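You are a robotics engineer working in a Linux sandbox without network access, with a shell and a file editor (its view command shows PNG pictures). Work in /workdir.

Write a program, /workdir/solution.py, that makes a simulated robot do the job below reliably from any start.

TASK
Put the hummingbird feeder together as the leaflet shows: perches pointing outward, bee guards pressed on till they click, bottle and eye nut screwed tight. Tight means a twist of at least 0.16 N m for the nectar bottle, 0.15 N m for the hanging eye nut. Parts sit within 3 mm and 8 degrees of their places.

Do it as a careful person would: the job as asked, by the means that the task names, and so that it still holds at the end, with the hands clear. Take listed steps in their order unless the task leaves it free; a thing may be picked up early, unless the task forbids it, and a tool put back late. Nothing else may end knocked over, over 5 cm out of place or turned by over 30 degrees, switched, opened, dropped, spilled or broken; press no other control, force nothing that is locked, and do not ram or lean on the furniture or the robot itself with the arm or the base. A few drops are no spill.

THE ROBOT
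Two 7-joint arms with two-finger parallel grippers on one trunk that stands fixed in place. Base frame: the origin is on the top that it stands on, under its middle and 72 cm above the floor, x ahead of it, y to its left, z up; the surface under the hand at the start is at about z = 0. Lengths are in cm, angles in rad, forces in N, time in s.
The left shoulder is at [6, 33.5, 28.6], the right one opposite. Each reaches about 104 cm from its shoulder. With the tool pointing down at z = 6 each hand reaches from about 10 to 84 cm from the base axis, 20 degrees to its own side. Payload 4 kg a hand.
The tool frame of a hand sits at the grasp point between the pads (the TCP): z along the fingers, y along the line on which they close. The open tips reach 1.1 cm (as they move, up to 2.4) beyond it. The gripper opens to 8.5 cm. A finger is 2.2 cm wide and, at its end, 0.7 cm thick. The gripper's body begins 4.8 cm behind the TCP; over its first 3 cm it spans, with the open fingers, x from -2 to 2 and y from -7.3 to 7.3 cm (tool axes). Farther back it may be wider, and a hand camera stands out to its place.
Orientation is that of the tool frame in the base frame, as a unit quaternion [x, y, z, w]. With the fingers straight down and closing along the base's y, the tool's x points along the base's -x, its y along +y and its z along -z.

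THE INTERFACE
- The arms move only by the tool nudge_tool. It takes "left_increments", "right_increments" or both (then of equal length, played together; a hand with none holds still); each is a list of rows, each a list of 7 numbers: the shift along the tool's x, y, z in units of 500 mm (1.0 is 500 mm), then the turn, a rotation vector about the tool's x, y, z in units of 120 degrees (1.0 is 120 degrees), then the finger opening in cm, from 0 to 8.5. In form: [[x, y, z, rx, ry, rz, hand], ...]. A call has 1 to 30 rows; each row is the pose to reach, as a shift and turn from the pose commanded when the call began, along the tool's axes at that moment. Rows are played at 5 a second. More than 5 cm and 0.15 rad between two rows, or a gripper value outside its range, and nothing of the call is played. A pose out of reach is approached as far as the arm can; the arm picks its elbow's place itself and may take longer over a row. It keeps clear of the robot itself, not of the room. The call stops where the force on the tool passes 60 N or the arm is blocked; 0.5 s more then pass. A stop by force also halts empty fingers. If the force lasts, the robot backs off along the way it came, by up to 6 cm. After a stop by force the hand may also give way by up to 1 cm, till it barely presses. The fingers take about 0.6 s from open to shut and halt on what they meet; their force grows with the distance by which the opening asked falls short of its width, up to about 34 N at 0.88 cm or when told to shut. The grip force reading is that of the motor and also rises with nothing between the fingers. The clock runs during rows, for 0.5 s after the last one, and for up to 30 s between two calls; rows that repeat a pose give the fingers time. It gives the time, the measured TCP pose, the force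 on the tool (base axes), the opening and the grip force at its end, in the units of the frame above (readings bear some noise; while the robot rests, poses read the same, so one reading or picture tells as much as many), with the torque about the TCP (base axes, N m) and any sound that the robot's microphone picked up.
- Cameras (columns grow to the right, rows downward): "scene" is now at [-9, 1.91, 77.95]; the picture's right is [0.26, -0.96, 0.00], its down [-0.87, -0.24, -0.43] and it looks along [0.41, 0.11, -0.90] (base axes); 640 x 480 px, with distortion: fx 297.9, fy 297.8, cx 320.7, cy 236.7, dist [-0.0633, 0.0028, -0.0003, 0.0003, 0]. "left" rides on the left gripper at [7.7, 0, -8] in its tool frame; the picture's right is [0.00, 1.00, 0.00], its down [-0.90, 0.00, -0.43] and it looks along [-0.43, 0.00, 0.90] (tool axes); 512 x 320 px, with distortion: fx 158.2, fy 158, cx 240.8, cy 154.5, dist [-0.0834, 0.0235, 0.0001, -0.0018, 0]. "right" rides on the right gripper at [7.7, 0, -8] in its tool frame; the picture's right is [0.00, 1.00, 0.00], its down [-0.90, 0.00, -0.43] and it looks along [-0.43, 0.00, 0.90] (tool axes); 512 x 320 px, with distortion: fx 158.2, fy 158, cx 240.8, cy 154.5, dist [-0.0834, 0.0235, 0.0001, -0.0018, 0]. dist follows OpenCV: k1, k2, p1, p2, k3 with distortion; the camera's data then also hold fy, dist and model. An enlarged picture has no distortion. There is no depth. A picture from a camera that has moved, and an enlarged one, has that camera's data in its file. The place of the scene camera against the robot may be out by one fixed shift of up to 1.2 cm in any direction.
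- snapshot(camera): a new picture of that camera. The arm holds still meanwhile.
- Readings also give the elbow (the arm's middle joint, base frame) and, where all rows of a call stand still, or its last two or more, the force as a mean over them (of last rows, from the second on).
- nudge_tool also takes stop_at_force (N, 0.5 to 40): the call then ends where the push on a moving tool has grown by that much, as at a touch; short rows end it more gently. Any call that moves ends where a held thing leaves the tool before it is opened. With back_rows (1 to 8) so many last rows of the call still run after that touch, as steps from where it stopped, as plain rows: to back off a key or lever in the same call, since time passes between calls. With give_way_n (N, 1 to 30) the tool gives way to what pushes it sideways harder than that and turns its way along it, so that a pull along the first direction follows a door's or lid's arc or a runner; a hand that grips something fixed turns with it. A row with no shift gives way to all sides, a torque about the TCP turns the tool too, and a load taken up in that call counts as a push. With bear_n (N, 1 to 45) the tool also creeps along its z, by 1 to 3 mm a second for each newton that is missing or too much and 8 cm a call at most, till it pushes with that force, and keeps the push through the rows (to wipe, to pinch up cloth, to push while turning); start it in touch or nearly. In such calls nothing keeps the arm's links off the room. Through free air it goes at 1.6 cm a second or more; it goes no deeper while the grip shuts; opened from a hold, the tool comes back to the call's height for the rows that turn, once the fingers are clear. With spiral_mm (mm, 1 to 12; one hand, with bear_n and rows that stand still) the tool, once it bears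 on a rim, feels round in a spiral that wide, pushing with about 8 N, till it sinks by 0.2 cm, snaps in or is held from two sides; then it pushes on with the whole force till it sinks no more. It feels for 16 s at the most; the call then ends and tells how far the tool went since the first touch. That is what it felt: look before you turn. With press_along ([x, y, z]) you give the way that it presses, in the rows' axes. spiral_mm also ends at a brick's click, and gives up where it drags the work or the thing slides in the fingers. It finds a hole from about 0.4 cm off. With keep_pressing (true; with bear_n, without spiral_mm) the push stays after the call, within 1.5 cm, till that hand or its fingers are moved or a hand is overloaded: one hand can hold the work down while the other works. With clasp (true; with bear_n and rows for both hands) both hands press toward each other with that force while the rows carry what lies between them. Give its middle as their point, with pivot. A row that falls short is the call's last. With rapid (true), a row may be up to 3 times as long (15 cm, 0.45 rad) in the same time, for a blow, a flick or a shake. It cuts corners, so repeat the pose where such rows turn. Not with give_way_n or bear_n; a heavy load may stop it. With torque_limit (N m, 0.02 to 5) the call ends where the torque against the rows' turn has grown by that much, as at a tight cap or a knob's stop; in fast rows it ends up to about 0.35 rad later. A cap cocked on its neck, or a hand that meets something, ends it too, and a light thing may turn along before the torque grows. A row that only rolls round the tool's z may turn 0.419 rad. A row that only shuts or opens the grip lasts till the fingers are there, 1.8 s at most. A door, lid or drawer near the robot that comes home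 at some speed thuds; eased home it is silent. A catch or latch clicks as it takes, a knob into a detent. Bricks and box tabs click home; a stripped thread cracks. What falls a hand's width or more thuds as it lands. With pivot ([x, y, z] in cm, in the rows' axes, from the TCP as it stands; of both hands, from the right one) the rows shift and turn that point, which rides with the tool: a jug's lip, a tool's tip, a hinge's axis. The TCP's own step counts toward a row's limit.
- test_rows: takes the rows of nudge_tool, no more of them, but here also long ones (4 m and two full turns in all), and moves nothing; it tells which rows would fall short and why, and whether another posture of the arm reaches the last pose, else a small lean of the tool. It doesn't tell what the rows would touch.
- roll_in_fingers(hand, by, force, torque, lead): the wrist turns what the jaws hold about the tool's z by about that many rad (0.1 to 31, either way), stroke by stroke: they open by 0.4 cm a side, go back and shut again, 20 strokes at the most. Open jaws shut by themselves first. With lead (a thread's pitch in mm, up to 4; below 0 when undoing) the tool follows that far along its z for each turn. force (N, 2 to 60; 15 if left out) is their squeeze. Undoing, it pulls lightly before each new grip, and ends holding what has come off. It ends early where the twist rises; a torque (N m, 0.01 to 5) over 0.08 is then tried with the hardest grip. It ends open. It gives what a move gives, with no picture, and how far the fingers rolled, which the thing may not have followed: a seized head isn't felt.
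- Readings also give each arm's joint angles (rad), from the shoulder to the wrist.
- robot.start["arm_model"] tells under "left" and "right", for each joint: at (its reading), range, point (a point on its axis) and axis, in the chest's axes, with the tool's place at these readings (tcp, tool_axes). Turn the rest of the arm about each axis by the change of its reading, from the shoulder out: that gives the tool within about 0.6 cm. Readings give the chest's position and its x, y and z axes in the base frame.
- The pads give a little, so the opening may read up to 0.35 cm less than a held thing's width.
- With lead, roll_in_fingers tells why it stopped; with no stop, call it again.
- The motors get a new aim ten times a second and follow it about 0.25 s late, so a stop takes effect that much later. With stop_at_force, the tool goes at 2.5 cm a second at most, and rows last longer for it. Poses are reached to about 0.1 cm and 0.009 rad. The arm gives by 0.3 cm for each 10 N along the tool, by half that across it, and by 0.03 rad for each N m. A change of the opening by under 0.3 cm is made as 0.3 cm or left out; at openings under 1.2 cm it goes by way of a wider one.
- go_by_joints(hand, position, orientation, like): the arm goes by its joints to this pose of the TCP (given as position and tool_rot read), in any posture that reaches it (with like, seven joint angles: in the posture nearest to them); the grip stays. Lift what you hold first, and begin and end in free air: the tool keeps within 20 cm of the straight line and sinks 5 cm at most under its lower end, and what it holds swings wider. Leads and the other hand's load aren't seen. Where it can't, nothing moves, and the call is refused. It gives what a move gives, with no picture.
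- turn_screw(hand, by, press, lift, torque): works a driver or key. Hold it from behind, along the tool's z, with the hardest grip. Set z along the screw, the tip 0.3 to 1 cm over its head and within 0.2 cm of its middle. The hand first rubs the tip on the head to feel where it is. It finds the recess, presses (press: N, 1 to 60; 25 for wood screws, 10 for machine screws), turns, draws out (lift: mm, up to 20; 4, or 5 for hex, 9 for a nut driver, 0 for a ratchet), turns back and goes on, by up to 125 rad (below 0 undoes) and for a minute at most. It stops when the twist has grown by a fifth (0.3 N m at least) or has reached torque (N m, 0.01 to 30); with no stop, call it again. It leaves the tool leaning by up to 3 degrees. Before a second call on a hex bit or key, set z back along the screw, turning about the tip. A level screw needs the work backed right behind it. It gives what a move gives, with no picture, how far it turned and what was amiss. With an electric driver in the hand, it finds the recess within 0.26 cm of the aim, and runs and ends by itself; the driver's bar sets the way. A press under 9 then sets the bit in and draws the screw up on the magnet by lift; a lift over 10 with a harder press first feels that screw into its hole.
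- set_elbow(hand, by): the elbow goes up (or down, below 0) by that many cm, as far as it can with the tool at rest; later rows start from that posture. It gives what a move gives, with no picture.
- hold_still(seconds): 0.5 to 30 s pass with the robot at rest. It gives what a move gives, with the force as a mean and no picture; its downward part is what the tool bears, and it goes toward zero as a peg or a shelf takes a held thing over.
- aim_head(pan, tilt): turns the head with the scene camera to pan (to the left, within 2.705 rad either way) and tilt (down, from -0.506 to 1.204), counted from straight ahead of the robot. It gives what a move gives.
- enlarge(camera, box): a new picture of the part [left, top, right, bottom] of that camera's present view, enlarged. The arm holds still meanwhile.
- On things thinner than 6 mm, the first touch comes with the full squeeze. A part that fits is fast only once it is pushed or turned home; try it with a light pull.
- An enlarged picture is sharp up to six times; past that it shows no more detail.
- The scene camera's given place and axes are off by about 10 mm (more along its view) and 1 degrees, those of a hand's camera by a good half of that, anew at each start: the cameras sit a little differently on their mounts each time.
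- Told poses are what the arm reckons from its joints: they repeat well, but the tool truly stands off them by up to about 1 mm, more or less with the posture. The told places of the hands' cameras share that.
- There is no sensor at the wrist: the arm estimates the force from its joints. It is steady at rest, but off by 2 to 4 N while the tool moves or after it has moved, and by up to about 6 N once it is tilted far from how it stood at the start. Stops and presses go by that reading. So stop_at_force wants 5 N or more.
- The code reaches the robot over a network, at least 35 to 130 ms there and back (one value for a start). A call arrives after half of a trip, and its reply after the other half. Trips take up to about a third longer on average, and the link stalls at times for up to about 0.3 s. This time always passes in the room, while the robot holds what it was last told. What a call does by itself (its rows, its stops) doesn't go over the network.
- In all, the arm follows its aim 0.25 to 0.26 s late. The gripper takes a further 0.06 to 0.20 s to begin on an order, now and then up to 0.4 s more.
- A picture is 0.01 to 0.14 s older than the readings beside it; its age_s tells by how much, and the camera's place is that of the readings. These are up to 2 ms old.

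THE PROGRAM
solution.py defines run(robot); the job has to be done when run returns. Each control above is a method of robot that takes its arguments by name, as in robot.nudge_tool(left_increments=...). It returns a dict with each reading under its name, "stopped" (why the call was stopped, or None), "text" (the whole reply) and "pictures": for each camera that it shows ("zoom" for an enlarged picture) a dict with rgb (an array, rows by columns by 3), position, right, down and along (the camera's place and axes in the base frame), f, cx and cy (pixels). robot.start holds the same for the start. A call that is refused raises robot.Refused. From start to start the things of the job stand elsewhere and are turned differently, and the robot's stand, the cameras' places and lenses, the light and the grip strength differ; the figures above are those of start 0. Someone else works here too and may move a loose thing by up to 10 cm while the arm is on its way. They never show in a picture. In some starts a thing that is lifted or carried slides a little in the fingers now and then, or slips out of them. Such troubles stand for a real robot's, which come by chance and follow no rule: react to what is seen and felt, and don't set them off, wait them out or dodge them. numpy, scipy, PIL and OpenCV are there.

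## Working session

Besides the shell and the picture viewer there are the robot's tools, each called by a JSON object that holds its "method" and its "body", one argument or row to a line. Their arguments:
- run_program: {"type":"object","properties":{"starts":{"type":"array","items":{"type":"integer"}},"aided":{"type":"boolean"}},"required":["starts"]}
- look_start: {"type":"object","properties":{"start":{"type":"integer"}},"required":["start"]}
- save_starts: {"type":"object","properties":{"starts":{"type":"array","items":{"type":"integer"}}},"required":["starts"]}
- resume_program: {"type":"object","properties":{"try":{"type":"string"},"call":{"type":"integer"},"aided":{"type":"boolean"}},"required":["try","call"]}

Start 0 reads:
time: 0.0
left_position: [42.1, 18.51, 27.39]
left_tool_rot: [0.0, 1.0, 0.0, -0.001]
left_contact_force: [0.0, 0.0, 0.0]
left_ft_torque: [0.0, 0.0, 0.0]
left_grip_width: 8.53
left_grasp_force: 0.1
left_joint angles: [-0.089, 0.284, -0.606, 1.691, 0.171, 1.22, 2.585]
left_elbow: [17.4, 34.7, 69.11]
right_position: [48.55, -24.42, 31.51]
right_tool_rot: [0.001, 1.0, 0.001, 0.001]
right_contact_force: [0.0, 0.0, 0.0]
right_ft_torque: [0.0, 0.0, 0.0]
right_grip_width: 8.53
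right_grasp_force: 0.1
right_joint angles: [-0.494, 0.524, -1.134, 1.443, 0.473, 1.468, 2.505]
right_elbow: [23.6, -43.5, 65.31]
chest position: [-0.0, 0.01, 28.58]
chest axes: [[1.0, 0.0, 0.0], [0.0, 1.0, 0.0], [0.0, 0.0, 1.0]]
head pan, tilt: [0.265, 1.131]
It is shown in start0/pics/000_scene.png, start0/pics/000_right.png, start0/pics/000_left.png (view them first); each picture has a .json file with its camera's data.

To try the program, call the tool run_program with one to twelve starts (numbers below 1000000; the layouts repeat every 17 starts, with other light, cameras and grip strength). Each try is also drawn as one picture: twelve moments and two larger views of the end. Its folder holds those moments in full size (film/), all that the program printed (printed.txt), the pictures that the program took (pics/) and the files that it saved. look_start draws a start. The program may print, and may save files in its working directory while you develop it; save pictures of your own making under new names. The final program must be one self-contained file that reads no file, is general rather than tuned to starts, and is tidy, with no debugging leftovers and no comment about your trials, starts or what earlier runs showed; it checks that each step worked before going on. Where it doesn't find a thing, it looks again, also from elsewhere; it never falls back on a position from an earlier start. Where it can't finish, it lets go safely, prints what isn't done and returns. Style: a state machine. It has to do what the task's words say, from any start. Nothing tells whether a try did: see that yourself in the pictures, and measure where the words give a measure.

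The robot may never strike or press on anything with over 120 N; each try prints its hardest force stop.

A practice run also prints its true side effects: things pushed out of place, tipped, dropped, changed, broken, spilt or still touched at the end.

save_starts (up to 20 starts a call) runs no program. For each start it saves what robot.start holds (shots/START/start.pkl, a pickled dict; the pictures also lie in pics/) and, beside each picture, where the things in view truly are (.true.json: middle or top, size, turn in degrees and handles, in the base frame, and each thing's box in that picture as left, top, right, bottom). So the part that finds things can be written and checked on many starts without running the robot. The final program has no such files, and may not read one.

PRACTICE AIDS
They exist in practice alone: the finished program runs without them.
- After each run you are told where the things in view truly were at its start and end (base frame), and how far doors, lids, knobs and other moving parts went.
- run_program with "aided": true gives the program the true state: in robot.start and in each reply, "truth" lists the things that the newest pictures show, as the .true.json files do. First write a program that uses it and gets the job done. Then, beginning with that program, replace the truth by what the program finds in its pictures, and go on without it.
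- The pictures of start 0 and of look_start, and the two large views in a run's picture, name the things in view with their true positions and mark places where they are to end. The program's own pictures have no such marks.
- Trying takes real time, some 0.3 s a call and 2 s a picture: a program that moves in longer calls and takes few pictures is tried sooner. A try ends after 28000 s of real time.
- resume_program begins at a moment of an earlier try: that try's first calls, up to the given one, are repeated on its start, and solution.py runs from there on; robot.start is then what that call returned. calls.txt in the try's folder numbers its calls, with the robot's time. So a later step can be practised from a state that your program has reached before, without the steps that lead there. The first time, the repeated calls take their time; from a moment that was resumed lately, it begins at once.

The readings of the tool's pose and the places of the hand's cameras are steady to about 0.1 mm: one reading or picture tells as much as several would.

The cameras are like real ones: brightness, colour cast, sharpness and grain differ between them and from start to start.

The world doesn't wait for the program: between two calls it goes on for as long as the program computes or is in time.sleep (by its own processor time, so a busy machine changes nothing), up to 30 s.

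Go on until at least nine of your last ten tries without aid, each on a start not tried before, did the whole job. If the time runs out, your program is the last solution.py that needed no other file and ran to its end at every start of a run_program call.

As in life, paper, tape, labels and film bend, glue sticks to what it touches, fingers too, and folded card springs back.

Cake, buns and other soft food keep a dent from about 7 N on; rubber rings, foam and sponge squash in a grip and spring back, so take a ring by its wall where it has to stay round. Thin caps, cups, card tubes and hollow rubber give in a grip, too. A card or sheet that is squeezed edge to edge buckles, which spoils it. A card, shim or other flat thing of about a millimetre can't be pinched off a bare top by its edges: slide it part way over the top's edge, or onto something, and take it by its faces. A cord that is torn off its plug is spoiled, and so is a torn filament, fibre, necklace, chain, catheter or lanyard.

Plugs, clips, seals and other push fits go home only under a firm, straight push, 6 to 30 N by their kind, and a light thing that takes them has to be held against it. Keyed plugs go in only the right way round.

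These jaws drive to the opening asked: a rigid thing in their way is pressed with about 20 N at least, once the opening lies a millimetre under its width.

```bash
cd /workdir; ls -laR . | head -50; cat start0/pics/*.json; nproc; free -g; python3 -c "import cv2, scipy, numpy; print(cv2.__version__, scipy.__version__, numpy.__version__)"
```

```text
.:
total 16
drwxr-xr-x  4 agent agent 4096 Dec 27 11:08 .
drwxr-xr-x 22 root  root  4096 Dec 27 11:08 ..
drwxr-xr-x  2 agent agent 4096 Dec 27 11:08 pics
drwxr-xr-x  3 agent agent 4096 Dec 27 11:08 start0

./pics:
total 8
drwxr-xr-x 2 agent agent 4096 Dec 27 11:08 .
drwxr-xr-x 4 agent agent 4096 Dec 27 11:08 ..

./start0:
total 12
drwxr-xr-x 3 agent agent 4096 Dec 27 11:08 .
drwxr-xr-x 4 agent agent 4096 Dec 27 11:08 ..
drwxr-xr-x 2 agent agent 4096 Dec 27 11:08 pics

./start0/pics:
total 912
drwxr-xr-x 2 agent agent   4096 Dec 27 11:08 .
drwxr-xr-x 3 agent agent   4096 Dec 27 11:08 ..
-rw-r--r-- 1 agent agent    270 Jan  1  1970 000_left.json
-rw-r--r-- 1 agent agent 279079 Jan  1  1970 000_left.png
-rw-r--r-- 1 agent agent    270 Jan  1  1970 000_right.json
-rw-r--r-- 1 agent agent 205126 Jan  1  1970 000_right.png
-rw-r--r-- 1 agent agent    272 Jan  1  1970 000_scene.json
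-rw-r--r-- 1 agent agent 418866 Jan  1  1970 000_scene.png
{"position": [34.44, 18.6, 35.49], "right": [-0.0017, 1.0, 0.0006], "down": [0.9037, 0.0012, 0.4282], "along": [0.4282, 0.0013, -0.9037], "f": 158.2, "cx": 240.8, "cy": 154.5, "fy": 158.0, "dist": [-0.0834, 0.0235, 0.0001, -0.0018, 0], "model": "radial", "age_s": 0.049}{"position": [40.71, -24.42, 39.49], "right": [0.001, 1.0, 0.0017], "down": [0.9022, -0.0016, 0.4312], "along": [0.4312, 0.001, -0.9022], "f": 158.2, "cx": 240.8, "cy": 154.5, "fy": 158.0, "dist": [-0.0834, 0.0235, 0.0001, -0.0018, 0], "model": "radial", "age_s": 0.043}{"position": [-9.0, 1.91, 77.95], "right": [0.2629, -0.9648, 0.0], "down": [-0.8728, -0.2378, -0.4263], "along": [0.4113, 0.1121, -0.9046], "f": 297.9, "cx": 320.7, "cy": 236.7, "fy": 297.8, "dist": [-0.0633, 0.0028, -0.0003, 0.0003, 0], "model": "radial", "age_s": 0.039}2
               total        used        free      shared  buff/cache   available
Mem:               3           0           3           0           0           3
Swap:              0           0           0
4.12.0 1.16.1 2.3.5
```

View /workdir/start0/pics/000_scene.png

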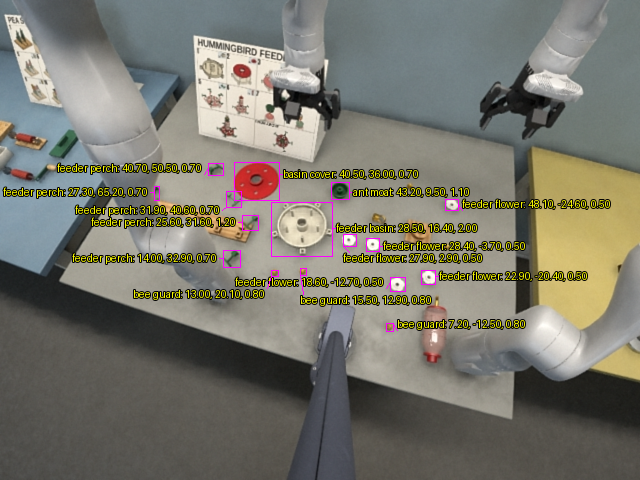

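View /workdir/start0/pics/000_right.png

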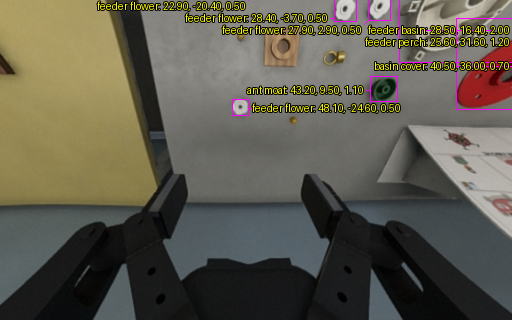

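View /workdir/start0/pics/000_left.png

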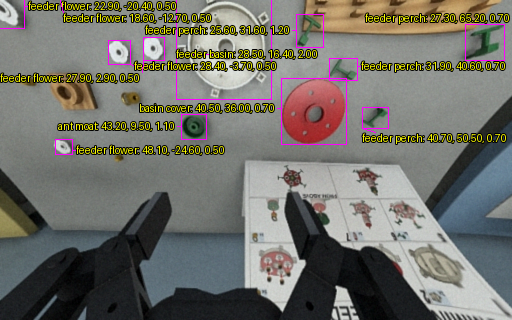

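{"method": "save_starts", "body": {
  "starts": [0,1,2,3,4,5,6,7,8,9,10,11,12,13,14,15,16]
}}

```text
shots/0: start.pkl, pics/000_scene.true.json, pics/000_right.true.json, pics/000_left.true.json
shots/1: start.pkl, pics/000_scene.true.json, pics/000_right.true.json, pics/000_left.true.json
shots/2: start.pkl, pics/000_scene.true.json, pics/000_right.true.json, pics/000_left.true.json
shots/3: start.pkl, pics/000_scene.true.json, pics/000_right.true.json, pics/000_left.true.json
shots/4: start.pkl, pics/000_scene.true.json, pics/000_right.true.json, pics/000_left.true.json
shots/5: start.pkl, pics/000_scene.true.json, pics/000_right.true.json, pics/000_left.true.json
shots/6: start.pkl, pics/000_scene.true.json, pics/000_right.true.json, pics/000_left.true.json
shots/7: start.pkl, pics/000_scene.true.json, pics/000_right.true.json, pics/000_left.true.json
shots/8: start.pkl, pics/000_scene.true.json, pics/000_right.true.json, pics/000_left.true.json
shots/9: start.pkl, pics/000_scene.true.json, pics/000_right.true.json, pics/000_left.true.json
shots/10: start.pkl, pics/000_scene.true.json, pics/000_right.true.json, pics/000_left.true.json
shots/11: start.pkl, pics/000_scene.true.json, pics/000_right.true.json, pics/000_left.true.json
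shots/12: start.pkl, pics/000_scene.true.json, pics/000_right.true.json, pics/000_left.true.json
shots/13: start.pkl, pics/000_scene.true.json, pics/000_right.true.json, pics/000_left.true.json
shots/14: start.pkl, pics/000_scene.true.json, pics/000_right.true.json, pics/000_left.true.json
shots/15: start.pkl, pics/000_scene.true.json, pics/000_right.true.json, pics/000_left.true.json
shots/16: start.pkl, pics/000_scene.true.json, pics/000_right.true.json, pics/000_left.true.json
```

{"method": "look_start", "body": {
  "start": 1
}}

```text
time: 0.0
left_position: [44.16, 12.91, 32.68]
left_tool_rot: [0.0, 1.0, -0.001, 0.0]
left_contact_force: [0.0, 0.0, 0.0]
left_ft_torque: [0.0, 0.0, 0.0]
left_grip_width: 8.51
left_grasp_force: 0.1
left_joint angles: [-0.031, 0.384, -0.761, 1.428, 0.264, 1.433, 2.414]
left_elbow: [21.28, 34.2, 67.8]
right_position: [36.72, -27.6, 32.14]
right_tool_rot: [0.001, 1.0, -0.001, -0.001]
right_contact_force: [0.0, 0.0, 0.0]
right_ft_torque: [0.0, 0.0, 0.0]
right_grip_width: 8.51
right_grasp_force: 0.2
right_joint angles: [2.053, -0.564, 1.262, 1.822, 0.536, 1.52, 2.265]
right_elbow: [17.11, -52.0, 64.51]
chest position: [0.02, 0.0, 28.56]
chest axes: [[1.0, 0.0, 0.0], [0.0, 1.0, 0.0], [0.0, 0.0, 1.0]]
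head pan, tilt: [0.136, 1.138]
pictures: runs/002_start1/pics/000_scene.png, runs/002_start1/pics/000_right.png, runs/002_start1/pics/000_left.png
```

```bash
cd /workdir; ls shots/0 shots/0/pics; cat shots/0/pics/000_scene.true.json; echo; python3 -c "
import pickle
d=pickle.load(open('shots/0/start.pkl','rb'))
for k,v in d.items():
    if k=='pictures':
        for c,p in v.items(): print(c,{a:(b if a!='rgb' else b.shape) for a,b in p.items()})
    else: print(k,':',v)
"
```

```text
shots/0:
pics
start.pkl

shots/0/pics:
000_left.json
000_left.png
000_left.true.json
000_right.json
000_right.png
000_right.true.json
000_scene.json
000_scene.png
000_scene.true.json
{"time_s": 0.0, "things": [{"name": "feeder basin", "centre": [28.5, 16.4, 2.0], "size": [16.5, 17.3, 4.0], "yaw": -90.0, "tilt": 0, "foot_top_z": [0.0, 4.1], "box": [271, 202, 332, 256]}, {"name": "basin cover", "centre": [40.5, 36.0, 0.7], "size": [14.4, 14.4, 1.4], "yaw": 55.0, "tilt": 0, "foot_top_z": [0.0, 1.4], "box": [234, 162, 279, 200]}, {"name": "feeder flower", "centre": [22.9, -20.4, 0.5], "size": [3.2, 3.3, 0.9], "yaw": 104.0, "tilt": 0, "foot_top_z": [0.0, 0.9], "box": [421, 270, 435, 284]}, {"name": "feeder perch", "centre": [27.3, 65.2, 0.7], "size": [4.4, 3.6, 2.5], "yaw": -171.0, "tilt": 23, "foot_top_z": [-1.3, 2.6], "box": [154, 186, 159, 200]}, {"name": "feeder flower", "centre": [28.4, -3.7, 0.5], "size": [3.2, 3.3, 0.9], "yaw": 117.0, "tilt": 0, "foot_top_z": [0.0, 0.9], "box": [366, 238, 379, 251]}, {"name": "feeder perch", "centre": [25.6, 31.6, 1.2], "size": [4.4, 3.6, 2.5], "yaw": 154.0, "tilt": 4, "foot_top_z": [-0.2, 2.6], "box": [242, 215, 258, 230]}, {"name": "feeder flower", "centre": [27.9, 2.9, 0.5], "size": [3.2, 3.3, 0.9], "yaw": -122.0, "tilt": 0, "foot_top_z": [0.0, 0.9],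 "box": [343, 234, 356, 246]}, {"name": "feeder perch", "centre": [40.7, 50.5, 0.7], "size": [4.4, 3.6, 2.5], "yaw": -23.0, "tilt": 23, "foot_top_z": [-1.3, 2.6], "box": [208, 163, 223, 175]}, {"name": "feeder flower", "centre": [18.6, -12.7, 0.5], "size": [3.2, 3.3, 0.9], "yaw": -122.0, "tilt": 0, "foot_top_z": [0.0, 0.9], "box": [390, 277, 405, 291]}, {"name": "feeder perch", "centre": [31.9, 40.6, 0.7], "size": [4.4, 3.6, 2.5], "yaw": -117.0, "tilt": 23, "foot_top_z": [-1.3, 2.6], "box": [226, 191, 241, 207]}, {"name": "feeder flower", "centre": [48.1, -24.6, 0.5], "size": [3.2, 3.3, 0.9], "yaw": 75.0, "tilt": 0, "foot_top_z": [0.0, 0.9], "box": [445, 199, 458, 210]}, {"name": "feeder perch", "centre": [14.0, 32.9, 0.7], "size": [4.4, 3.6, 2.5], "yaw": 151.0, "tilt": 23, "foot_top_z": [-1.3, 2.6], "box": [223, 250, 240, 267]}, {"name": "ant moat", "centre": [43.2, 9.5, 1.1], "size": [5.2, 5.2, 2.2], "yaw": 62.0, "tilt": 0, "foot_top_z": [0.0, 2.2], "box": [331, 182, 349, 199]}, {"name": "bee guard", "centre": [13.0, 20.1, 0.8], "size": [1.7, 1.7, 1.6], "yaw": -147.0, "tilt": 0, "foot_top_z": [0.0, 1.6], "box": [271, 270, 278, 276]}, {"name": "bee guard", "centre": [7.2, -12.5, 0.8], "size": [1.7, 1.7, 1.6], "yaw": 1.0, "tilt": 0, "foot_top_z": [0.0, 1.6], "box": [386, 323, 393, 331]}, {"name": "bee guard", "centre": [15.5, 12.9, 0.8], "size": [1.7, 1.7, 1.6], "yaw": 177.0, "tilt": 0, "foot_top_z": [0.0, 1.6], "box": [300, 268, 306, 275]}]}
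stopped : None
text : time: 0.0
left_position: [42.1, 18.51, 27.39]
left_tool_rot: [0.0, 1.0, 0.0, -0.001]
left_contact_force: [0.0, 0.0, 0.0]
left_ft_torque: [0.0, 0.0, 0.0]
left_grip_width: 8.53
left_grasp_force: 0.1
left_joint angles: [-0.089, 0.284, -0.606, 1.691, 0.171, 1.22, 2.585]
left_elbow: [17.4, 34.7, 69.11]
right_position: [48.55, -24.42, 31.51]
right_tool_rot: [0.001, 1.0, 0.001, 0.001]
right_contact_force: [0.0, 0.0, 0.0]
right_ft_torque: [0.0, 0.0, 0.0]
right_grip_width: 8.53
right_grasp_force: 0.1
right_joint angles: [-0.494, 0.524, -1.134, 1.443, 0.473, 1.468, 2.505]
right_elbow: [23.6, -43.5, 65.31]
chest position: [-0.0, 0.01, 28.58]
chest axes: [[1.0, 0.0, 0.0], [0.0, 1.0, 0.0], [0.0, 0.0, 1.0]]
head pan, tilt: [0.265, 1.131]
time : 0.0
left_position : [42.1, 18.51, 27.39]
left_tool_rot : [0.0, 1.0, 0.0, -0.001]
left_contact_force : [0.0, 0.0, 0.0]
left_ft_torque : [0.0, 0.0, 0.0]
left_grip_width : 8.53
left_grasp_force : 0.1
left_joint angles : [-0.089, 0.284, -0.606, 1.691, 0.171, 1.22, 2.585]
left_elbow : [17.4, 34.7, 69.11]
right_position : [48.55, -24.42, 31.51]
right_tool_rot : [0.001, 1.0, 0.001, 0.001]
right_contact_force : [0.0, 0.0, 0.0]
right_ft_torque : [0.0, 0.0, 0.0]
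right_grip_width : 8.53
right_grasp_force : 0.1
right_joint angles : [-0.494, 0.524, -1.134, 1.443, 0.473, 1.468, 2.505]
right_elbow : [23.6, -43.5, 65.31]
chest position : [-0.0, 0.01, 28.58]
chest axes : [[1.0, 0.0, 0.0], [0.0, 1.0, 0.0], [0.0, 0.0, 1.0]]
head pan, tilt : [0.265, 1.131]
scene {'position': array([-9.  ,  1.91, 77.95]), 'right': array([ 0.2629, -0.9648,  0.    ]), 'down': array([-0.8728, -0.2378, -0.4263]), 'along': array([ 0.4113,  0.1121, -0.9046]), 'f': 297.9, 'cx': 320.7, 'cy': 236.7, 'fy': 297.8, 'dist': array([-0.0633,  0.0028, -0.0003,  0.0003,  0.    ]), 'model': 'radial', 'age_s': 0.039, 'rgb': (480, 640, 3)}
right {'position': array([ 40.71, -24.42,  39.49]), 'right': array([0.001 , 1.    , 0.0017]), 'down': array([ 0.9022, -0.0016,  0.4312]), 'along': array([ 0.4312,  0.001 , -0.9022]), 'f': 158.2, 'cx': 240.8, 'cy': 154.5, 'fy': 158.0, 'dist': array([-0.0834,  0.0235,  0.0001, -0.0018,  0.    ]), 'model': 'radial', 'age_s': 0.043, 'rgb': (320, 512, 3)}
left {'position': array([34.44, 18.6 , 35.49]), 'right': array([-1.7e-03,  1.0e+00,  6.0e-04]), 'down': array([0.9037, 0.0012, 0.4282]), 'along': array([ 0.4282,  0.0013, -0.9037]), 'f': 158.2, 'cx': 240.8, 'cy': 154.5, 'fy': 158.0, 'dist': array([-0.0834,  0.0235,  0.0001, -0.0018,  0.    ]), 'model': 'radial', 'age_s': 0.049, 'rgb': (320, 512, 3)}
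arm_model : {'left': {'at': [-0.08971, 0.28501, -0.60511, 1.69053, 0.17052, 1.22068, 2.58553], 'range': [[-3.05433, 3.05433], [-2.19911, 2.19911], [-3.05433, 3.05433], [0.03491, 2.53073], [-3.05433, 3.05433], [-2.04204, 2.04204], [-3.05433, 3.05433]], 'point': [[6.0, 33.0, -12.83], [5.95, 33.54, 0.0], [11.79, 34.7, 20.19], [17.38, 34.68, 40.48], [33.7, 23.8, 33.41], [42.14, 18.53, 29.77], [42.11, 18.52, 13.02]], 'axis': [[0.0, 0.0, -1.0], [-0.0895, 0.996, 0.0], [0.28, 0.0252, 0.9597], [0.4701, 0.868, -0.16], [0.7976, -0.4954, -0.3441], [0.5274, 0.8496, -0.0007], [-0.0014, 0.0, -1.0]], 'slides': [False, False, False, False, False, False, False], 'tcp': [42.09, 18.52, -1.18], 'tool_axes': [[-1.0, -0.0005, 0.0014], [-0.0005, 1.0, 0.0], [-0.0014, 0.0, -1.0]]}, 'right': {'at': [-0.49323, 0.5229, -1.13429, 1.44426, 0.47264, 1.46835, 2.50472], 'range': [[-3.05433, 3.05433], [-2.19911, 2.19911], [-3.05433, 3.05433], [0.03491, 2.53073], [-3.05433, 3.05433], [-2.04204, 2.04204], [-3.05433, 3.05433]], 'point': [[6.0, -33.0, -12.83], [5.75, -33.47, 0.0], [14.7, -39.01, 18.23], [23.64, -43.51, 36.74], [40.03, -30.74, 34.95], [48.5, -24.47, 33.89], [48.53, -24.44, 17.14]], 'axis': [[0.0, 0.0, 1.0], [0.4734, 0.8808, 0.0], [-0.4399, 0.2365, -0.8663], [-0.4915, 0.744, 0.4526], [-0.8012, -0.59, 0.1001], [-0.5931, 0.8052, -0.0004], [-0.002, -0.0009, 1.0]], 'slides': [False, False, False, False, False, False, False], 'tcp': [48.55, -24.43, 2.94], 'tool_axes': [[-1.0, 0.002, -0.002], [0.002, 1.0, 0.001], [0.002, 0.0009, -1.0]]}}
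```

View /workdir/runs/002_start1/pics/000_scene.png

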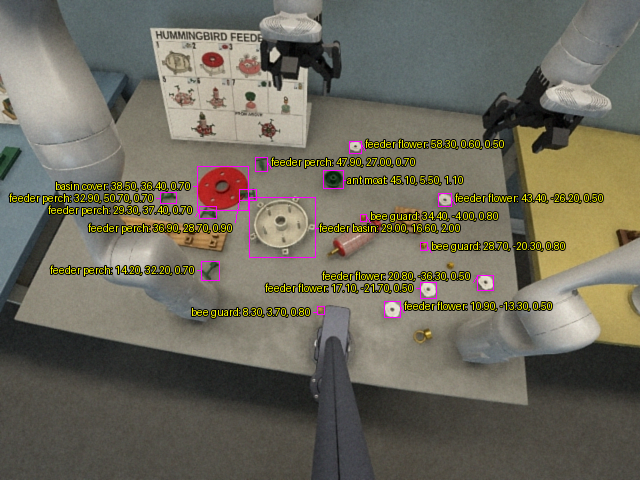

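```bash
cd /workdir; python3 - <<'E'
import json,glob
for s in range(17):
    seen={}
    for c in ['scene','left','right']:
        for t in json.load(open(f'shots/{s}/pics/000_{c}.true.json'))['things']:
            seen[(t['name'],tuple(t['centre']))]=t
    print('START',s)
    by={}
    for (n,c),t in seen.items(): by.setdefault(n,[]).append(t)
    for n in sorted(by):
        print('  ',n,by[n][0]['size'],' '.join(f"({t['centre'][0]},{t['centre'][1]},{t['centre'][2]} y{t['yaw']:.0f} t{t['tilt']})" for t in by[n]))
E
cat > solution.py <<'E'
import numpy as np, cv2
def run(robot):
    r = robot.nudge_tool(left_increments=[[0,0.08*i,0,0,0,0,8.5] for i in range(1,1+1)]*1) 
    print(r['text'])
    r = robot.go_by_joints(hand='left', position=[30,60,35], orientation=[0,1,0,0])
    print(r['text'])
    r = robot.snapshot(camera='scene')
    print(r['text'])
    r = robot.enlarge(camera='scene', box=[180,20,340,170])
    print(r['text'], {k:(v if k!='rgb' else v.shape) for k,v in r['pictures']['zoom'].items()})
    for b in ([190,35,260,100],[250,40,330,110],[190,80,260,150],[250,85,330,165],[260,190,350,265],[200,150,290,215],[340,190,450,260],[380,280,480,370],[130,190,270,270]):
        r = robot.enlarge(camera='scene', box=b)
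        print({k:(v if k!='rgb' else v.shape) for k,v in r['pictures']['zoom'].items()})
E
```

```text
START 0
   ant moat [5.2, 5.2, 2.2] (43.2,9.5,1.1 y62 t0)
   basin cover [14.4, 14.4, 1.4] (40.5,36.0,0.7 y55 t0)
   bee guard [1.7, 1.7, 1.6] (13.0,20.1,0.8 y-147 t0) (7.2,-12.5,0.8 y1 t0) (15.5,12.9,0.8 y177 t0)
   feeder basin [16.5, 17.3, 4.0] (28.5,16.4,2.0 y-90 t0)
   feeder flower [3.2, 3.3, 0.9] (22.9,-20.4,0.5 y104 t0) (28.4,-3.7,0.5 y117 t0) (27.9,2.9,0.5 y-122 t0) (18.6,-12.7,0.5 y-122 t0) (48.1,-24.6,0.5 y75 t0)
   feeder perch [4.4, 3.6, 2.5] (27.3,65.2,0.7 y-171 t23) (25.6,31.6,1.2 y154 t4) (40.7,50.5,0.7 y-23 t23) (31.9,40.6,0.7 y-117 t23) (14.0,32.9,0.7 y151 t23)
START 1
   ant moat [5.2, 5.2, 2.2] (45.1,5.5,1.1 y88 t0)
   basin cover [14.4, 14.4, 1.4] (38.5,36.4,0.7 y161 t0)
   bee guard [1.7, 1.7, 1.6] (8.3,3.7,0.8 y172 t0) (34.4,-4.0,0.8 y62 t0) (28.7,-20.3,0.8 y-73 t0)
   feeder basin [16.5, 17.3, 4.0] (29.0,16.6,2.0 y-89 t0)
   feeder flower [3.2, 3.3, 0.9] (20.8,-36.3,0.5 y-106 t0) (10.9,-13.3,0.5 y-49 t0) (58.3,0.6,0.5 y148 t0) (43.4,-26.2,0.5 y-180 t0) (17.1,-21.7,0.5 y-30 t0)
   feeder perch [4.4, 3.6, 2.5] (32.9,50.7,0.7 y99 t23) (14.2,32.2,0.7 y147 t23) (47.9,27.0,0.7 y21 t23) (36.9,28.7,0.9 y-69 t29) (29.3,37.4,0.7 y77 t23)
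START 2
   ant moat [5.2, 5.2, 2.2] (16.2,-20.1,1.1 y7 t0)
   basin cover [14.4, 14.4, 1.4] (36.2,49.1,0.7 y73 t0)
   bee guard [1.7, 1.7, 1.6] (12.9,4.8,0.8 y82 t0) (24.2,0.4,0.8 y9 t0) (38.8,7.7,0.8 y37 t0) (21.7,14.7,0.8 y-57 t0)
   feeder basin [16.5, 17.3, 4.0] (36.6,19.7,2.0 y-82 t0)
   feeder flower [3.2, 3.3, 0.9] (16.6,25.8,0.5 y-23 t0) (42.7,-10.3,0.5 y84 t0) (18.1,0.4,0.5 y148 t0) (48.4,-16.8,0.5 y31 t0) (24.2,-22.9,0.5 y149 t0)
   feeder perch [4.4, 3.6, 2.5] (39.9,54.1,0.8 y-142 t16) (13.1,17.6,0.7 y-169 t23) (32.1,44.0,1.1 y-46 t26) (30.5,37.2,0.7 y79 t23)
START 3
   ant moat [5.2, 5.2, 2.2] (14.3,23.0,1.1 y8 t0)
   basin cover [14.4, 14.4, 1.4] (78.6,1.6,0.7 y88 t0)
   bee guard [1.7, 1.7, 1.6] (67.0,1.9,0.8 y-145 t0) (35.6,-5.6,0.8 y-140 t0) (51.6,-16.4,0.8 y-119 t0)
   feeder basin [16.5, 17.3, 4.0] (53.3,3.3,2.0 y175 t0)
   feeder flower [3.2, 3.3, 0.9] (35.7,9.7,0.5 y-117 t0) (15.8,10.6,0.5 y60 t0) (1.7,25.8,0.5 y-179 t0) (33.0,22.3,0.5 y29 t0) (39.0,1.8,0.5 y95 t0)
   feeder perch [4.4, 3.6, 2.5] (80.7,26.3,0.7 y111 t23) (77.2,17.0,1.3 y-34 t41) (102.4,20.8,0.7 y38 t23) (74.0,6.3,0.8 y-40 t16) (89.0,25.2,1.8 y23 t91)
START 4
   ant moat [5.2, 5.2, 2.2] (26.0,19.5,1.1 y17 t0)
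   basin cover [14.4, 14.4, 1.4] (85.9,-6.9,0.7 y85 t0)
   bee guard [1.7, 1.7, 1.6] (16.5,-9.0,0.8 y-145 t0) (3.7,13.6,0.8 y-48 t0) (54.1,11.8,0.8 y98 t0)
   feeder basin [16.5, 17.3, 4.0] (53.3,-5.6,2.0 y11 t0)
   feeder flower [3.2, 3.3, 0.9] (40.8,17.4,0.5 y4 t0) (46.8,10.5,0.5 y-44 t0) (24.7,29.6,0.5 y171 t0) (33.9,6.7,0.5 y3 t0) (17.0,22.5,0.5 y-117 t0)
   feeder perch [4.4, 3.6, 2.5] (80.9,16.8,1.1 y15 t172) (83.7,-1.0,0.8 y-112 t16) (48.9,21.0,0.7 y65 t23) (83.3,20.9,0.7 y-19 t23) (99.2,7.5,0.7 y11 t23)
START 5
   ant moat [5.2, 5.2, 2.2] (37.4,-69.3,1.1 y-91 t0)
   basin cover [14.4, 14.4, 1.4] (41.6,5.3,0.7 y-96 t0)
   bee guard [1.7, 1.7, 1.6] (27.7,-42.2,0.8 y-112 t0) (36.5,-40.1,0.8 y-114 t0) (22.3,-44.0,0.8 y-144 t0) (24.1,-48.1,0.8 y-111 t0)
   feeder basin [16.5, 17.3, 4.0] (29.8,-26.9,2.0 y-100 t0)
   feeder flower [3.2, 3.3, 0.9] (44.3,-19.1,0.5 y-35 t0) (16.0,-20.7,0.5 y6 t0) (20.3,-66.3,0.5 y39 t0) (22.2,-54.0,0.5 y-44 t0)
   feeder perch [4.4, 3.6, 2.5] (10.3,-7.4,0.7 y178 t23) (32.9,-7.5,0.7 y159 t23) (29.8,-1.4,0.7 y-53 t23) (12.0,-12.1,0.7 y117 t23) (11.5,12.9,0.7 y-143 t23)
START 6
   ant moat [5.2, 5.2, 2.2] (42.4,18.4,1.1 y-145 t0)
   basin cover [14.4, 14.4, 1.4] (37.7,55.6,0.7 y90 t0)
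   bee guard [1.7, 1.7, 1.6] (30.9,29.5,0.8 y167 t0) (31.8,6.7,0.8 y170 t0) (16.6,-19.7,0.8 y-48 t0) (21.8,-3.9,0.8 y-163 t0)
   feeder basin [16.5, 17.3, 4.0] (28.4,18.5,2.0 y-91 t0)
   feeder flower [3.2, 3.3, 0.9] (23.2,-24.0,0.5 y-67 t0) (14.5,26.5,0.5 y-160 t0) (36.3,1.7,0.5 y-164 t0) (28.4,-34.0,0.5 y162 t0) (48.8,-14.2,0.5 y-73 t0)
   feeder perch [4.4, 3.6, 2.5] (29.3,37.4,1.1 y71 t68) (17.3,14.9,0.7 y-23 t23) (36.9,40.0,0.7 y123 t23) (21.2,51.0,1.6 y-40 t65)
START 7
   ant moat [5.2, 5.2, 2.2] (0.1,22.2,1.1 y179 t0)
   basin cover [14.4, 14.4, 1.4] (59.1,30.3,0.7 y78 t0)
   bee guard [1.7, 1.7, 1.6] (10.5,22.0,0.8 y-137 t0) (46.4,15.2,0.8 y166 t0) (2.8,10.8,0.8 y28 t0)
   feeder basin [16.5, 17.3, 4.0] (34.9,21.5,2.0 y143 t0)
   feeder flower [3.2, 3.3, 0.9] (28.6,37.4,0.5 y-81 t0) (14.1,7.1,0.5 y-19 t0) (34.3,-3.1,0.5 y-173 t0) (24.5,29.5,0.5 y-54 t0) (-15.2,2.0,0.5 y-111 t0)
   feeder perch [4.4, 3.6, 2.5] (52.8,60.0,0.7 y-157 t23) (35.2,48.2,0.7 y125 t23) (59.7,45.7,0.7 y-93 t23) (66.7,30.0,0.9 y-36 t29) (57.4,30.8,1.5 y47 t7)
START 8
   ant moat [5.2, 5.2, 2.2] (28.3,1.2,1.1 y-45 t0)
   basin cover [14.4, 14.4, 1.4] (92.9,-1.4,0.7 y5 t0)
   bee guard [1.7, 1.7, 1.6] (64.9,15.7,0.8 y104 t0) (30.5,-6.1,0.8 y23 t0) (34.7,-3.0,0.8 y-55 t0)
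   feeder basin [16.5, 17.3, 4.0] (51.4,6.5,2.0 y-180 t0)
   feeder flower [3.2, 3.3, 0.9] (37.1,7.4,0.5 y39 t0) (51.6,24.0,0.5 y61 t0) (45.5,28.2,0.5 y-93 t0) (32.0,-16.6,0.5 y-118 t0) (13.1,12.5,0.5 y156 t0)
   feeder perch [4.4, 3.6, 2.5] (66.3,5.0,0.7 y150 t23) (66.1,25.4,0.7 y-51 t23) (61.3,-7.0,0.7 y59 t23) (77.3,-1.2,0.7 y-122 t23) (102.2,14.3,0.7 y76 t23)
START 9
   ant moat [5.2, 5.2, 2.2] (38.4,23.8,1.1 y-109 t0)
   basin cover [14.4, 14.4, 1.4] (71.6,-3.1,0.7 y101 t0)
   bee guard [1.7, 1.7, 1.6] (28.1,-1.9,0.8 y-95 t0) (49.1,-11.4,0.8 y-99 t0) (28.0,12.3,0.8 y74 t0)
   feeder basin [16.5, 17.3, 4.0] (51.6,4.7,2.0 y-10 t0)
   feeder flower [3.2, 3.3, 0.9] (15.5,11.9,0.5 y-56 t0) (5.6,18.1,0.5 y106 t0) (20.7,-18.6,0.5 y-47 t0) (32.7,4.0,0.5 y-83 t0) (37.3,12.2,0.5 y73 t0)
   feeder perch [4.4, 3.6, 2.5] (77.0,16.4,0.7 y-153 t23) (44.7,23.9,0.7 y149 t23) (86.9,1.4,0.7 y126 t23) (87.9,23.5,1.9 y-168 t23) (103.8,14.8,0.7 y50 t23)
START 10
   ant moat [5.2, 5.2, 2.2] (9.3,-54.3,1.1 y-119 t0)
   basin cover [14.4, 14.4, 1.4] (39.7,10.2,0.7 y126 t0)
   bee guard [1.7, 1.7, 1.6] (36.8,-67.7,0.8 y59 t0) (13.1,-66.7,0.8 y46 t0) (30.1,-64.5,0.8 y-113 t0)
   feeder basin [16.5, 17.3, 4.0] (29.4,-24.9,2.0 y2 t0)
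   feeder flower [3.2, 3.3, 0.9] (11.9,-15.7,0.5 y163 t0) (44.4,-36.5,0.5 y3 t0) (11.7,-42.1,0.5 y91 t0) (51.4,-37.5,0.5 y37 t0) (46.2,-56.8,0.5 y93 t0)
   feeder perch [4.4, 3.6, 2.5] (31.3,-10.8,0.7 y172 t23) (22.9,29.8,0.7 y48 t23) (27.6,23.0,0.7 y-143 t23) (14.3,-8.8,0.7 y-59 t23) (41.3,-5.8,0.7 y-132 t23)
START 11
   ant moat [5.2, 5.2, 2.2] (10.0,-6.6,1.1 y144 t0)
   basin cover [14.4, 14.4, 1.4] (51.7,13.0,0.7 y-93 t0)
   bee guard [1.7, 1.7, 1.6] (58.8,-4.2,0.8 y69 t0) (28.6,2.8,0.8 y122 t0) (38.0,10.1,0.8 y-118 t0) (35.4,4.9,0.8 y137 t0)
   feeder basin [16.5, 17.3, 4.0] (40.7,-7.2,2.0 y-88 t0)
   feeder flower [3.2, 3.3, 0.9] (26.7,18.2,0.5 y-77 t0) (24.9,-10.8,0.5 y4 t0) (6.9,8.9,0.5 y-159 t0) (43.5,30.6,0.5 y131 t0) (10.5,22.8,0.5 y152 t0)
   feeder perch [4.4, 3.6, 2.5] (93.7,4.0,0.7 y178 t23) (78.3,20.0,1.8 y100 t90) (81.4,4.3,0.7 y145 t23) (67.5,-2.0,0.7 y98 t23)
START 12
   ant moat [5.2, 5.2, 2.2] (45.8,24.9,1.1 y114 t0)
   basin cover [14.4, 14.4, 1.4] (88.1,-2.7,0.7 y-90 t0)
   bee guard [1.7, 1.7, 1.6] (53.7,-10.7,0.8 y-117 t0) (33.7,15.8,0.8 y19 t0) (13.1,-16.5,0.8 y158 t0)
   feeder basin [16.5, 17.3, 4.0] (51.4,6.5,2.0 y180 t0)
   feeder flower [3.2, 3.3, 0.9] (35.1,0.3,0.5 y12 t0) (23.0,-7.8,0.5 y-162 t0) (34.0,-11.7,0.5 y-141 t0) (36.4,8.0,0.5 y-127 t0) (15.8,7.0,0.5 y65 t0)
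   feeder perch [4.4, 3.6, 2.5] (74.1,7.1,0.7 y104 t23) (70.2,-5.3,0.7 y23 t23) (58.2,22.3,0.7 y32 t23) (92.3,-4.3,1.1 y-113 t22) (66.6,2.4,0.7 y142 t23)
START 13
   ant moat [5.2, 5.2, 2.2] (67.8,1.0,1.1 y61 t0)
   basin cover [14.4, 14.4, 1.4] (28.8,3.9,0.7 y28 t0)
   bee guard [1.7, 1.7, 1.6] (42.0,14.9,0.8 y170 t0) (38.2,-12.1,0.8 y-159 t0) (48.2,6.9,0.8 y147 t0)
   feeder basin [16.5, 17.3, 4.0] (49.3,-6.4,2.0 y-1 t0)
   feeder flower [3.2, 3.3, 0.9] (75.7,-29.2,0.5 y-23 t0) (62.2,-30.8,0.5 y3 t0) (77.2,-14.9,0.5 y89 t0) (91.2,-23.7,0.5 y-153 t0) (61.2,-21.3,0.5 y-176 t0)
   feeder perch [4.4, 3.6, 2.5] (40.3,-22.9,0.7 y-130 t23) (5.5,-20.6,0.7 y-9 t23) (30.5,-4.5,0.8 y178 t21) (28.6,-19.0,0.7 y146 t23) (21.3,9.6,0.7 y166 t23)
START 14
   ant moat [5.2, 5.2, 2.2] (36.5,-33.2,1.1 y-36 t0)
   basin cover [14.4, 14.4, 1.4] (38.0,12.6,0.7 y-95 t0)
   bee guard [1.7, 1.7, 1.6] (31.9,0.2,0.8 y-72 t0) (49.9,-32.1,0.8 y-22 t0) (47.4,-49.3,0.8 y-149 t0) (41.6,-63.3,0.8 y139 t0)
   feeder basin [16.5, 17.3, 4.0] (29.5,-12.8,2.0 y-91 t0)
   feeder flower [3.2, 3.3, 0.9] (30.9,-25.4,0.5 y-4 t0) (12.9,-8.0,0.5 y7 t0) (27.0,-54.1,0.5 y-116 t0) (22.3,-44.3,0.5 y128 t0)
   feeder perch [4.4, 3.6, 2.5] (46.3,4.6,1.3 y31 t90) (41.5,15.7,1.1 y-11 t23) (18.9,36.3,0.7 y-164 t23) (35.1,32.6,0.7 y0 t23) (16.6,7.9,0.7 y-8 t23)
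START 15
   ant moat [5.2, 5.2, 2.2] (38.3,24.5,1.1 y-85 t0)
   basin cover [14.4, 14.4, 1.4] (42.0,40.2,0.7 y-83 t0)
   bee guard [1.7, 1.7, 1.6] (44.4,12.8,0.8 y-2 t0) (42.2,3.6,0.8 y-176 t0) (32.0,-2.2,0.8 y-18 t0) (13.9,-8.2,0.8 y-163 t0)
   feeder basin [16.5, 17.3, 4.0] (20.2,8.1,2.0 y92 t0)
   feeder flower [3.2, 3.3, 0.9] (35.6,-11.9,0.5 y164 t0) (49.2,-28.9,0.5 y-146 t0) (6.5,-24.9,0.5 y-28 t0) (41.4,-31.4,0.5 y48 t0) (39.7,-38.9,0.5 y-174 t0)
   feeder perch [4.4, 3.6, 2.5] (44.7,18.7,0.7 y-116 t23) (37.2,44.4,0.7 y157 t23) (28.9,32.5,0.7 y-172 t23) (17.5,46.5,1.1 y55 t172)
START 16
   ant moat [5.2, 5.2, 2.2] (38.9,9.3,1.1 y12 t0)
   basin cover [14.4, 14.4, 1.4] (83.9,-1.7,0.7 y-5 t0)
   bee guard [1.7, 1.7, 1.6] (5.8,11.3,0.8 y-26 t0) (17.6,29.8,0.8 y-109 t0) (42.5,3.3,0.8 y15 t0)
   feeder basin [16.5, 17.3, 4.0] (63.9,-2.5,2.0 y-79 t0)
   feeder flower [3.2, 3.3, 0.9] (35.1,-14.9,0.5 y-81 t0) (31.8,-20.9,0.5 y-116 t0) (35.9,-3.8,0.5 y-92 t0) (18.0,11.7,0.5 y-74 t0) (34.2,22.5,0.5 y-31 t0)
   feeder perch [4.4, 3.6, 2.5] (71.2,21.9,0.7 y179 t23) (60.7,17.2,0.7 y-95 t23) (90.3,-2.3,0.7 y-2 t23) (54.5,23.0,0.7 y89 t23) (86.7,5.4,1.3 y169 t90)
```

{"method": "run_program", "body": {
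  "starts": [0],
  "aided": true
}}

```text
start 0: the program ran to its end; ended at 18 s after 13 calls; force stops 0; side effects: none; picture: runs/003_start0/film.png
truly, at the start (base frame, cm): feeder basin middle [28.5, 16.4, 2.0], turned -90.0 degrees; basin cover middle [40.5, 36.0, 0.7], turned 55.0 degrees; feeder flower middle [22.9, -20.4, 0.5], turned 104.0 degrees; feeder perch middle [27.3, 65.2, 0.7], turned -171.0 degrees; feeder flower middle [28.4, -3.7, 0.5], turned 117.0 degrees; feeder perch middle [25.6, 31.6, 1.2], turned 154.0 degrees; feeder flower middle [27.9, 2.9, 0.5], turned -122.0 degrees; feeder perch middle [40.7, 50.5, 0.7], turned -23.0 degrees; feeder flower middle [18.6, -12.7, 0.5], turned -122.0 degrees; feeder perch middle [31.9, 40.6, 0.7], turned -117.0 degrees; feeder flower middle [48.1, -24.6, 0.5], turned 75.0 degrees; feeder perch middle [14.0, 32.9, 0.7], turned 151.0 degrees; ant moat middle [43.2, 9.5, 1.1], turned 62.0 degrees; bee guard middle [13.0, 20.1, 0.8], turned -147.0 degrees; bee guard middle [7.2, -12.5, 0.8], turned 1.0 degrees; bee guard middle [15.5, 12.9, 0.8], turned 177.0 degrees
truly, at the end (base frame, cm): feeder basin middle [28.5, 16.4, 2.0], turned -90.0 degrees; basin cover middle [40.5, 36.0, 0.7], turned 55.0 degrees; feeder flower middle [22.9, -20.4, 0.5], turned 104.0 degrees; feeder perch middle [27.3, 65.2, 0.7], turned -171.0 degrees; feeder flower middle [28.4, -3.7, 0.5], turned 117.0 degrees; feeder perch middle [25.6, 31.6, 1.2], turned 154.0 degrees; feeder flower middle [27.9, 2.9, 0.5], turned -122.0 degrees; feeder perch middle [40.7, 50.5, 0.7], turned -23.0 degrees; feeder flower middle [18.6, -12.7, 0.5], turned -122.0 degrees; feeder perch middle [31.9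, 40.6, 0.7], turned -117.0 degrees; feeder flower middle [48.1, -24.6, 0.5], turned 75.0 degrees; feeder perch middle [14.0, 32.9, 0.7], turned 151.0 degrees; ant moat middle [43.2, 9.5, 1.1], turned 62.0 degrees; bee guard middle [13.0, 20.1, 0.8], turned -147.0 degrees; bee guard middle [7.2, -12.5, 0.8], turned 1.0 degrees; bee guard middle [15.5, 12.9, 0.8], turned 177.0 degrees
ight': array([ 0.2629, -0.9648,  0.    ]), 'down': array([-0.8728, -0.2378, -0.4263]), 'along': array([ 0.4113,  0.1121, -0.9046]), 'f': 886.2, 'cx': 510.9, 'cy': 678.9, 'age_s': 0.035, 'rgb': (480, 640, 3)}
{'position': array([-9.  ,  1.91, 77.95]), 'right': array([ 0.2629, -0.9648,  0.    ]), 'down': array([-0.8728, -0.2378, -0.4263]), 'along': array([ 0.4113,  0.1121, -0.9046]), 'f': 1987.7, 'cx': 982.0, 'cy': 1406.9, 'age_s': 0.028, 'rgb': (480, 640, 3)}
{'position': array([-9.  ,  1.91, 77.95]), 'right': array([ 0.2629, -0.9648,  0.    ]), 'down': array([-0.8728, -0.2378, -0.4263]), 'along': array([ 0.4113,  0.1121, -0.9046]), 'f': 1904.7, 'cx': 523.2, 'cy': 1299.7, 'age_s': 0.055, 'rgb': (480, 640, 3)}
{'position': array([-9.  ,  1.91, 77.95]), 'right': array([ 0.2629, -0.9648,  0.    ]), 'down': array([-0.8728, -0.2378, -0.4263]), 'along': array([ 0.4113,  0.1121, -0.9046]), 'f': 1924.2, 'cx': 953.5, 'cy': 1044.5, 'age_s': 0.025, 'rgb': (480, 640, 3)}
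{'position': array([-9.  ,  1.91, 77.95]), 'right': array([ 0.2629, -0.9648,  0.    ]), 'down': array([-0.8728, -0.2378, -0.4263]), 'along': array([ 0.4113,  0.1121, -0.9046]), 'f': 1723.8, 'cx': 501.7, 'cy': 896.2, 'age_s': 0.032, 'rgb': (480, 640, 3)}
{'position': array([-9.  ,  1.91, 77.95]), 'right': array([ 0.2629, -0.9648,  0.    ]), 'down': array([-0.8728, -0.2378, -0.4263]), 'along': array([ 0.4113,  0.1121, -0.9046]), 'f': 1899.9, 'cx': 420.7, 'cy': 298.9, 'age_s': 0.026, 'rgb': (480, 640, 3)}
{'position': array([-9.  ,  1.91, 77.95]), 'right': array([ 0.2629, -0.9648,  0.    ]), 'down': array([-0.8728, -0.2378, -0.4263]), 'along': array([ 0.4113,  0.1121, -0.9046]), 'f': 2073.1, 'cx': 853.9, 'cy': 622.3, 'age_s': 0.039, 'rgb': (480, 640, 3)}
{'position': array([-9.  ,  1.91, 77.95]), 'right': array([ 0.2629, -0.9648,  0.    ]), 'down': array([-0.8728, -0.2378, -0.4263]), 'along': array([ 0.4113,  0.1121, -0.9046]), 'f': 1705.4, 'cx': -110.4, 'cy': 307.8, 'age_s': 0.053, 'rgb': (480, 640, 3)}
{'position': array([-9.  ,  1.91, 77.95]), 'right': array([ 0.2629, -0.9648,  0.    ]), 'down': array([-0.8728, -0.2378, -0.4263]), 'along': array([ 0.4113,  0.1121, -0.9046]), 'f': 1515.8, 'cx': -250.2, 'cy': -221.3, 'age_s': 0.056, 'rgb': (480, 640, 3)}
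{'position': array([-9.  ,  1.91, 77.95]), 'right': array([ 0.2629, -0.9648,  0.    ]), 'down': array([-0.8728, -0.2378, -0.4263]), 'along': array([ 0.4113,  0.1121, -0.9046]), 'f': 1308.7, 'cx': 862.9, 'cy': 269.9, 'age_s': 0.046, 'rgb': (480, 640, 3)}
```

```bash
cd /workdir; ls -R runs/003_start0; cat runs/003_start0/calls.txt; head -60 runs/003_start0/printed.txt
```

```text
runs/003_start0:
calls.txt
film
film.png
pics
printed.txt
solution.py

runs/003_start0/film:
00_0s.png
01_0s.png
02_16s.png
03_16s.png
04_16s.png
05_16s.png
06_16s.png
07_16s.png
08_16s.png
09_16s.png
10_18s.png
11_18s.png

runs/003_start0/pics:
000_left.json
000_left.png
000_right.json
000_right.png
000_scene.json
000_scene.png
004_scene.json
004_scene.png
005_zoom.json
005_zoom.png
006_zoom.json
006_zoom.png
007_zoom.json
007_zoom.png
008_zoom.json
008_zoom.png
009_zoom.json
009_zoom.png
010_zoom.json
010_zoom.png
011_zoom.json
011_zoom.png
012_zoom.json
012_zoom.png
013_zoom.json
013_zoom.png
014_zoom.json
014_zoom.png
1 0.8 s nudge_tool
2 15.9 s go_by_joints
3 16.0 s snapshot
4 16.3 s enlarge
5 16.4 s enlarge
6 16.6 s enlarge
7 16.8 s enlarge
8 16.9 s enlarge
9 17.1 s enlarge
10 17.2 s enlarge
11 17.4 s enlarge
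12 17.6 s enlarge
13 17.8 s enlarge
time: 0.8
left_position: [42.04, 22.55, 27.42]
left_tool_rot: [0.0, 1.0, -0.001, 0.0]
left_contact_force: [-1.3, -0.8, -0.8]
left_ft_torque: [0.11, -0.15, -0.13]
left_grip_width: 8.53
left_grasp_force: 0.0
left_joint angles: [-0.195, 0.248, -0.59, 1.731, 0.143, 1.206, 2.71]
left_elbow: [15.6, 35.62, 69.51]
right_position: [48.55, -24.45, 31.51]
right_tool_rot: [0.001, 1.0, 0.001, 0.001]
right_contact_force: [0.0, 0.1, -0.2]
right_ft_torque: [-0.02, 0.0, 0.01]
right_grip_width: 8.53
right_grasp_force: 0.1
right_joint angles: [-0.494, 0.524, -1.134, 1.445, 0.473, 1.468, 2.505]
right_elbow: [23.6, -43.5, 65.31]
left joints allow a turn about the tool's z of: [1.396, -5.934]
chest position: [-0.0, 0.01, 28.58]
chest axes: [[1.0, 0.0, 0.0], [0.0, 1.0, 0.0], [0.0, 0.0, 1.0]]
head pan, tilt: [0.265, 1.131]
time: 15.9
left_position: [29.99, 60.03, 35.0]
left_tool_rot: [0.0, 1.0, -0.001, 0.001]
left_contact_force: [0.2, -1.3, -0.8]
left_ft_torque: [0.23, 0.03, -0.04]
left_grip_width: 8.53
left_grasp_force: 0.0
left_joint angles: [-0.478, 0.117, 0.428, 1.602, -0.051, 1.433, -2.231]
left_elbow: [10.3, 35.89, 70.28]
right_position: [48.55, -24.42, 31.51]
right_tool_rot: [0.001, 1.0, 0.001, 0.001]
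right_contact_force: [-0.2, 0.0, -0.1]
right_ft_torque: [-0.02, -0.02, 0.01]
right_grip_width: 8.53
right_grasp_force: 0.1
right_joint angles: [-0.494, 0.524, -1.134, 1.445, 0.473, 1.468, 2.505]
right_elbow: [23.6, -43.5, 65.31]
chest position: [-0.0, 0.01, 28.58]
chest axes: [[1.0, 0.0, 0.0], [0.0, 1.0, 0.0], [0.0, 0.0, 1.0]]
head pan, tilt: [0.265, 1.131]
taken
2.97 times; it has an f, cx and cy of its own {'position': array([-9.  ,  1.91, 77.95]), 'right': array([ 0.2629, -0.9648,  0.    ]), 'down': array([-0.8728, -0.2378, -0.4263]), 'along': array([ 0.4113,  0.1121, -0.9046]), 'f': 886.2, 'cx': 510.9, 'cy': 678.9, 'age_s': 0.035, 'rgb': (480, 640, 3)}
{'position': array([-9.  ,  1.91, 77.95]), 'right': array([ 0.2629, -0.9648,  0.    ]), 'down': array([-0.8728, -0.2378, -0.4263]), 'along': array([ 0.4113,  0.1121, -0.9046]), 'f': 1987.7, 'cx': 982.0, 'cy': 1406.9, 'age_s': 0.028, 'rgb': (480, 640, 3)}
{'position': array([-9.  ,  1.91, 77.95]), 'right': array([ 0.2629, -0.9648,  0.    ]), 'down': array([-0.8728, -0.2378, -0.4263]), 'along': array([ 0.4113,  0.1121, -0.9046]), 'f': 1904.7, 'cx': 523.2, 'cy': 1299.7, 'age_s': 0.055, 'rgb': (480, 640, 3)}
{'position': array([-9.  ,  1.91, 77.95]), 'right': array([ 0.2629, -0.9648,  0.    ]), 'down': array([-0.8728, -0.2378, -0.4263]), 'along': array([ 0.4113,  0.1121, -0.9046]), 'f': 1924.2, 'cx': 953.5, 'cy': 1044.5, 'age_s': 0.025, 'rgb': (480, 640, 3)}
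{'position': array([-9.  ,  1.91, 77.95]), 'right': array([ 0.2629, -0.9648,  0.    ]), 'down': array([-0.8728, -0.2378, -0.4263]), 'along': array([ 0.4113,  0.1121, -0.9046]), 'f': 1723.8, 'cx': 501.7, 'cy': 896.2, 'age_s': 0.032, 'rgb': (480, 640, 3)}
{'position': array([-9.  ,  1.91, 77.95]), 'right': array([ 0.2629, -0.9648,  0.    ]), 'down': array([-0.8728, -0.2378, -0.4263]), 'along': array([ 0.4113,  0.1121, -0.9046]), 'f': 1899.9, 'cx': 420.7, 'cy': 298.9, 'age_s': 0.026, 'rgb': (480, 640, 3)}
{'position': array([-9.  ,  1.91, 77.95]), 'right': array([ 0.2629, -0.9648,  0.    ]), 'down': array([-0.8728, -0.2378, -0.4263]), 'along': array([ 0.4113,  0.1121, -0.9046]), 'f': 2073.1, 'cx': 853.9, 'cy': 622.3, 'age_s': 0.039, 'rgb': (480, 640, 3)}
{'position': array([-9.  ,  1.91, 77.95]), 'right': array([ 0.2629, -0.9648,  0.    ]), 'down': array([-0.8728, -0.2378, -0.4263]), 'along': array([ 0.4113,  0.1121, -0.9046]), 'f': 1705.4, 'cx': -110.4, 'cy': 307.8, 'age_s': 0.053, 'rgb': (480, 640, 3)}
{'position': array([-9.  ,  1.91, 77.95]), 'right': array([ 0.2629, -0.9648,  0.    ]), 'down': array([-0.8728, -0.2378, -0.4263]), 'along': array([ 0.4113,  0.1121, -0.9046]), 'f': 1515.8, 'cx': -250.2, 'cy': -221.3, 'age_s': 0.056, 'rgb': (480, 640, 3)}
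{'position': array([-9.  ,  1.91, 77.95]), 'right': array([ 0.2629, -0.9648,  0.    ]), 'down': array([-0.8728, -0.2378, -0.4263]), 'along': array([ 0.4113,  0.1121, -0.9046]), 'f': 1308.7, 'cx': 862.9, 'cy': 269.9, 'age_s': 0.046, 'rgb': (480, 640, 3)}
```

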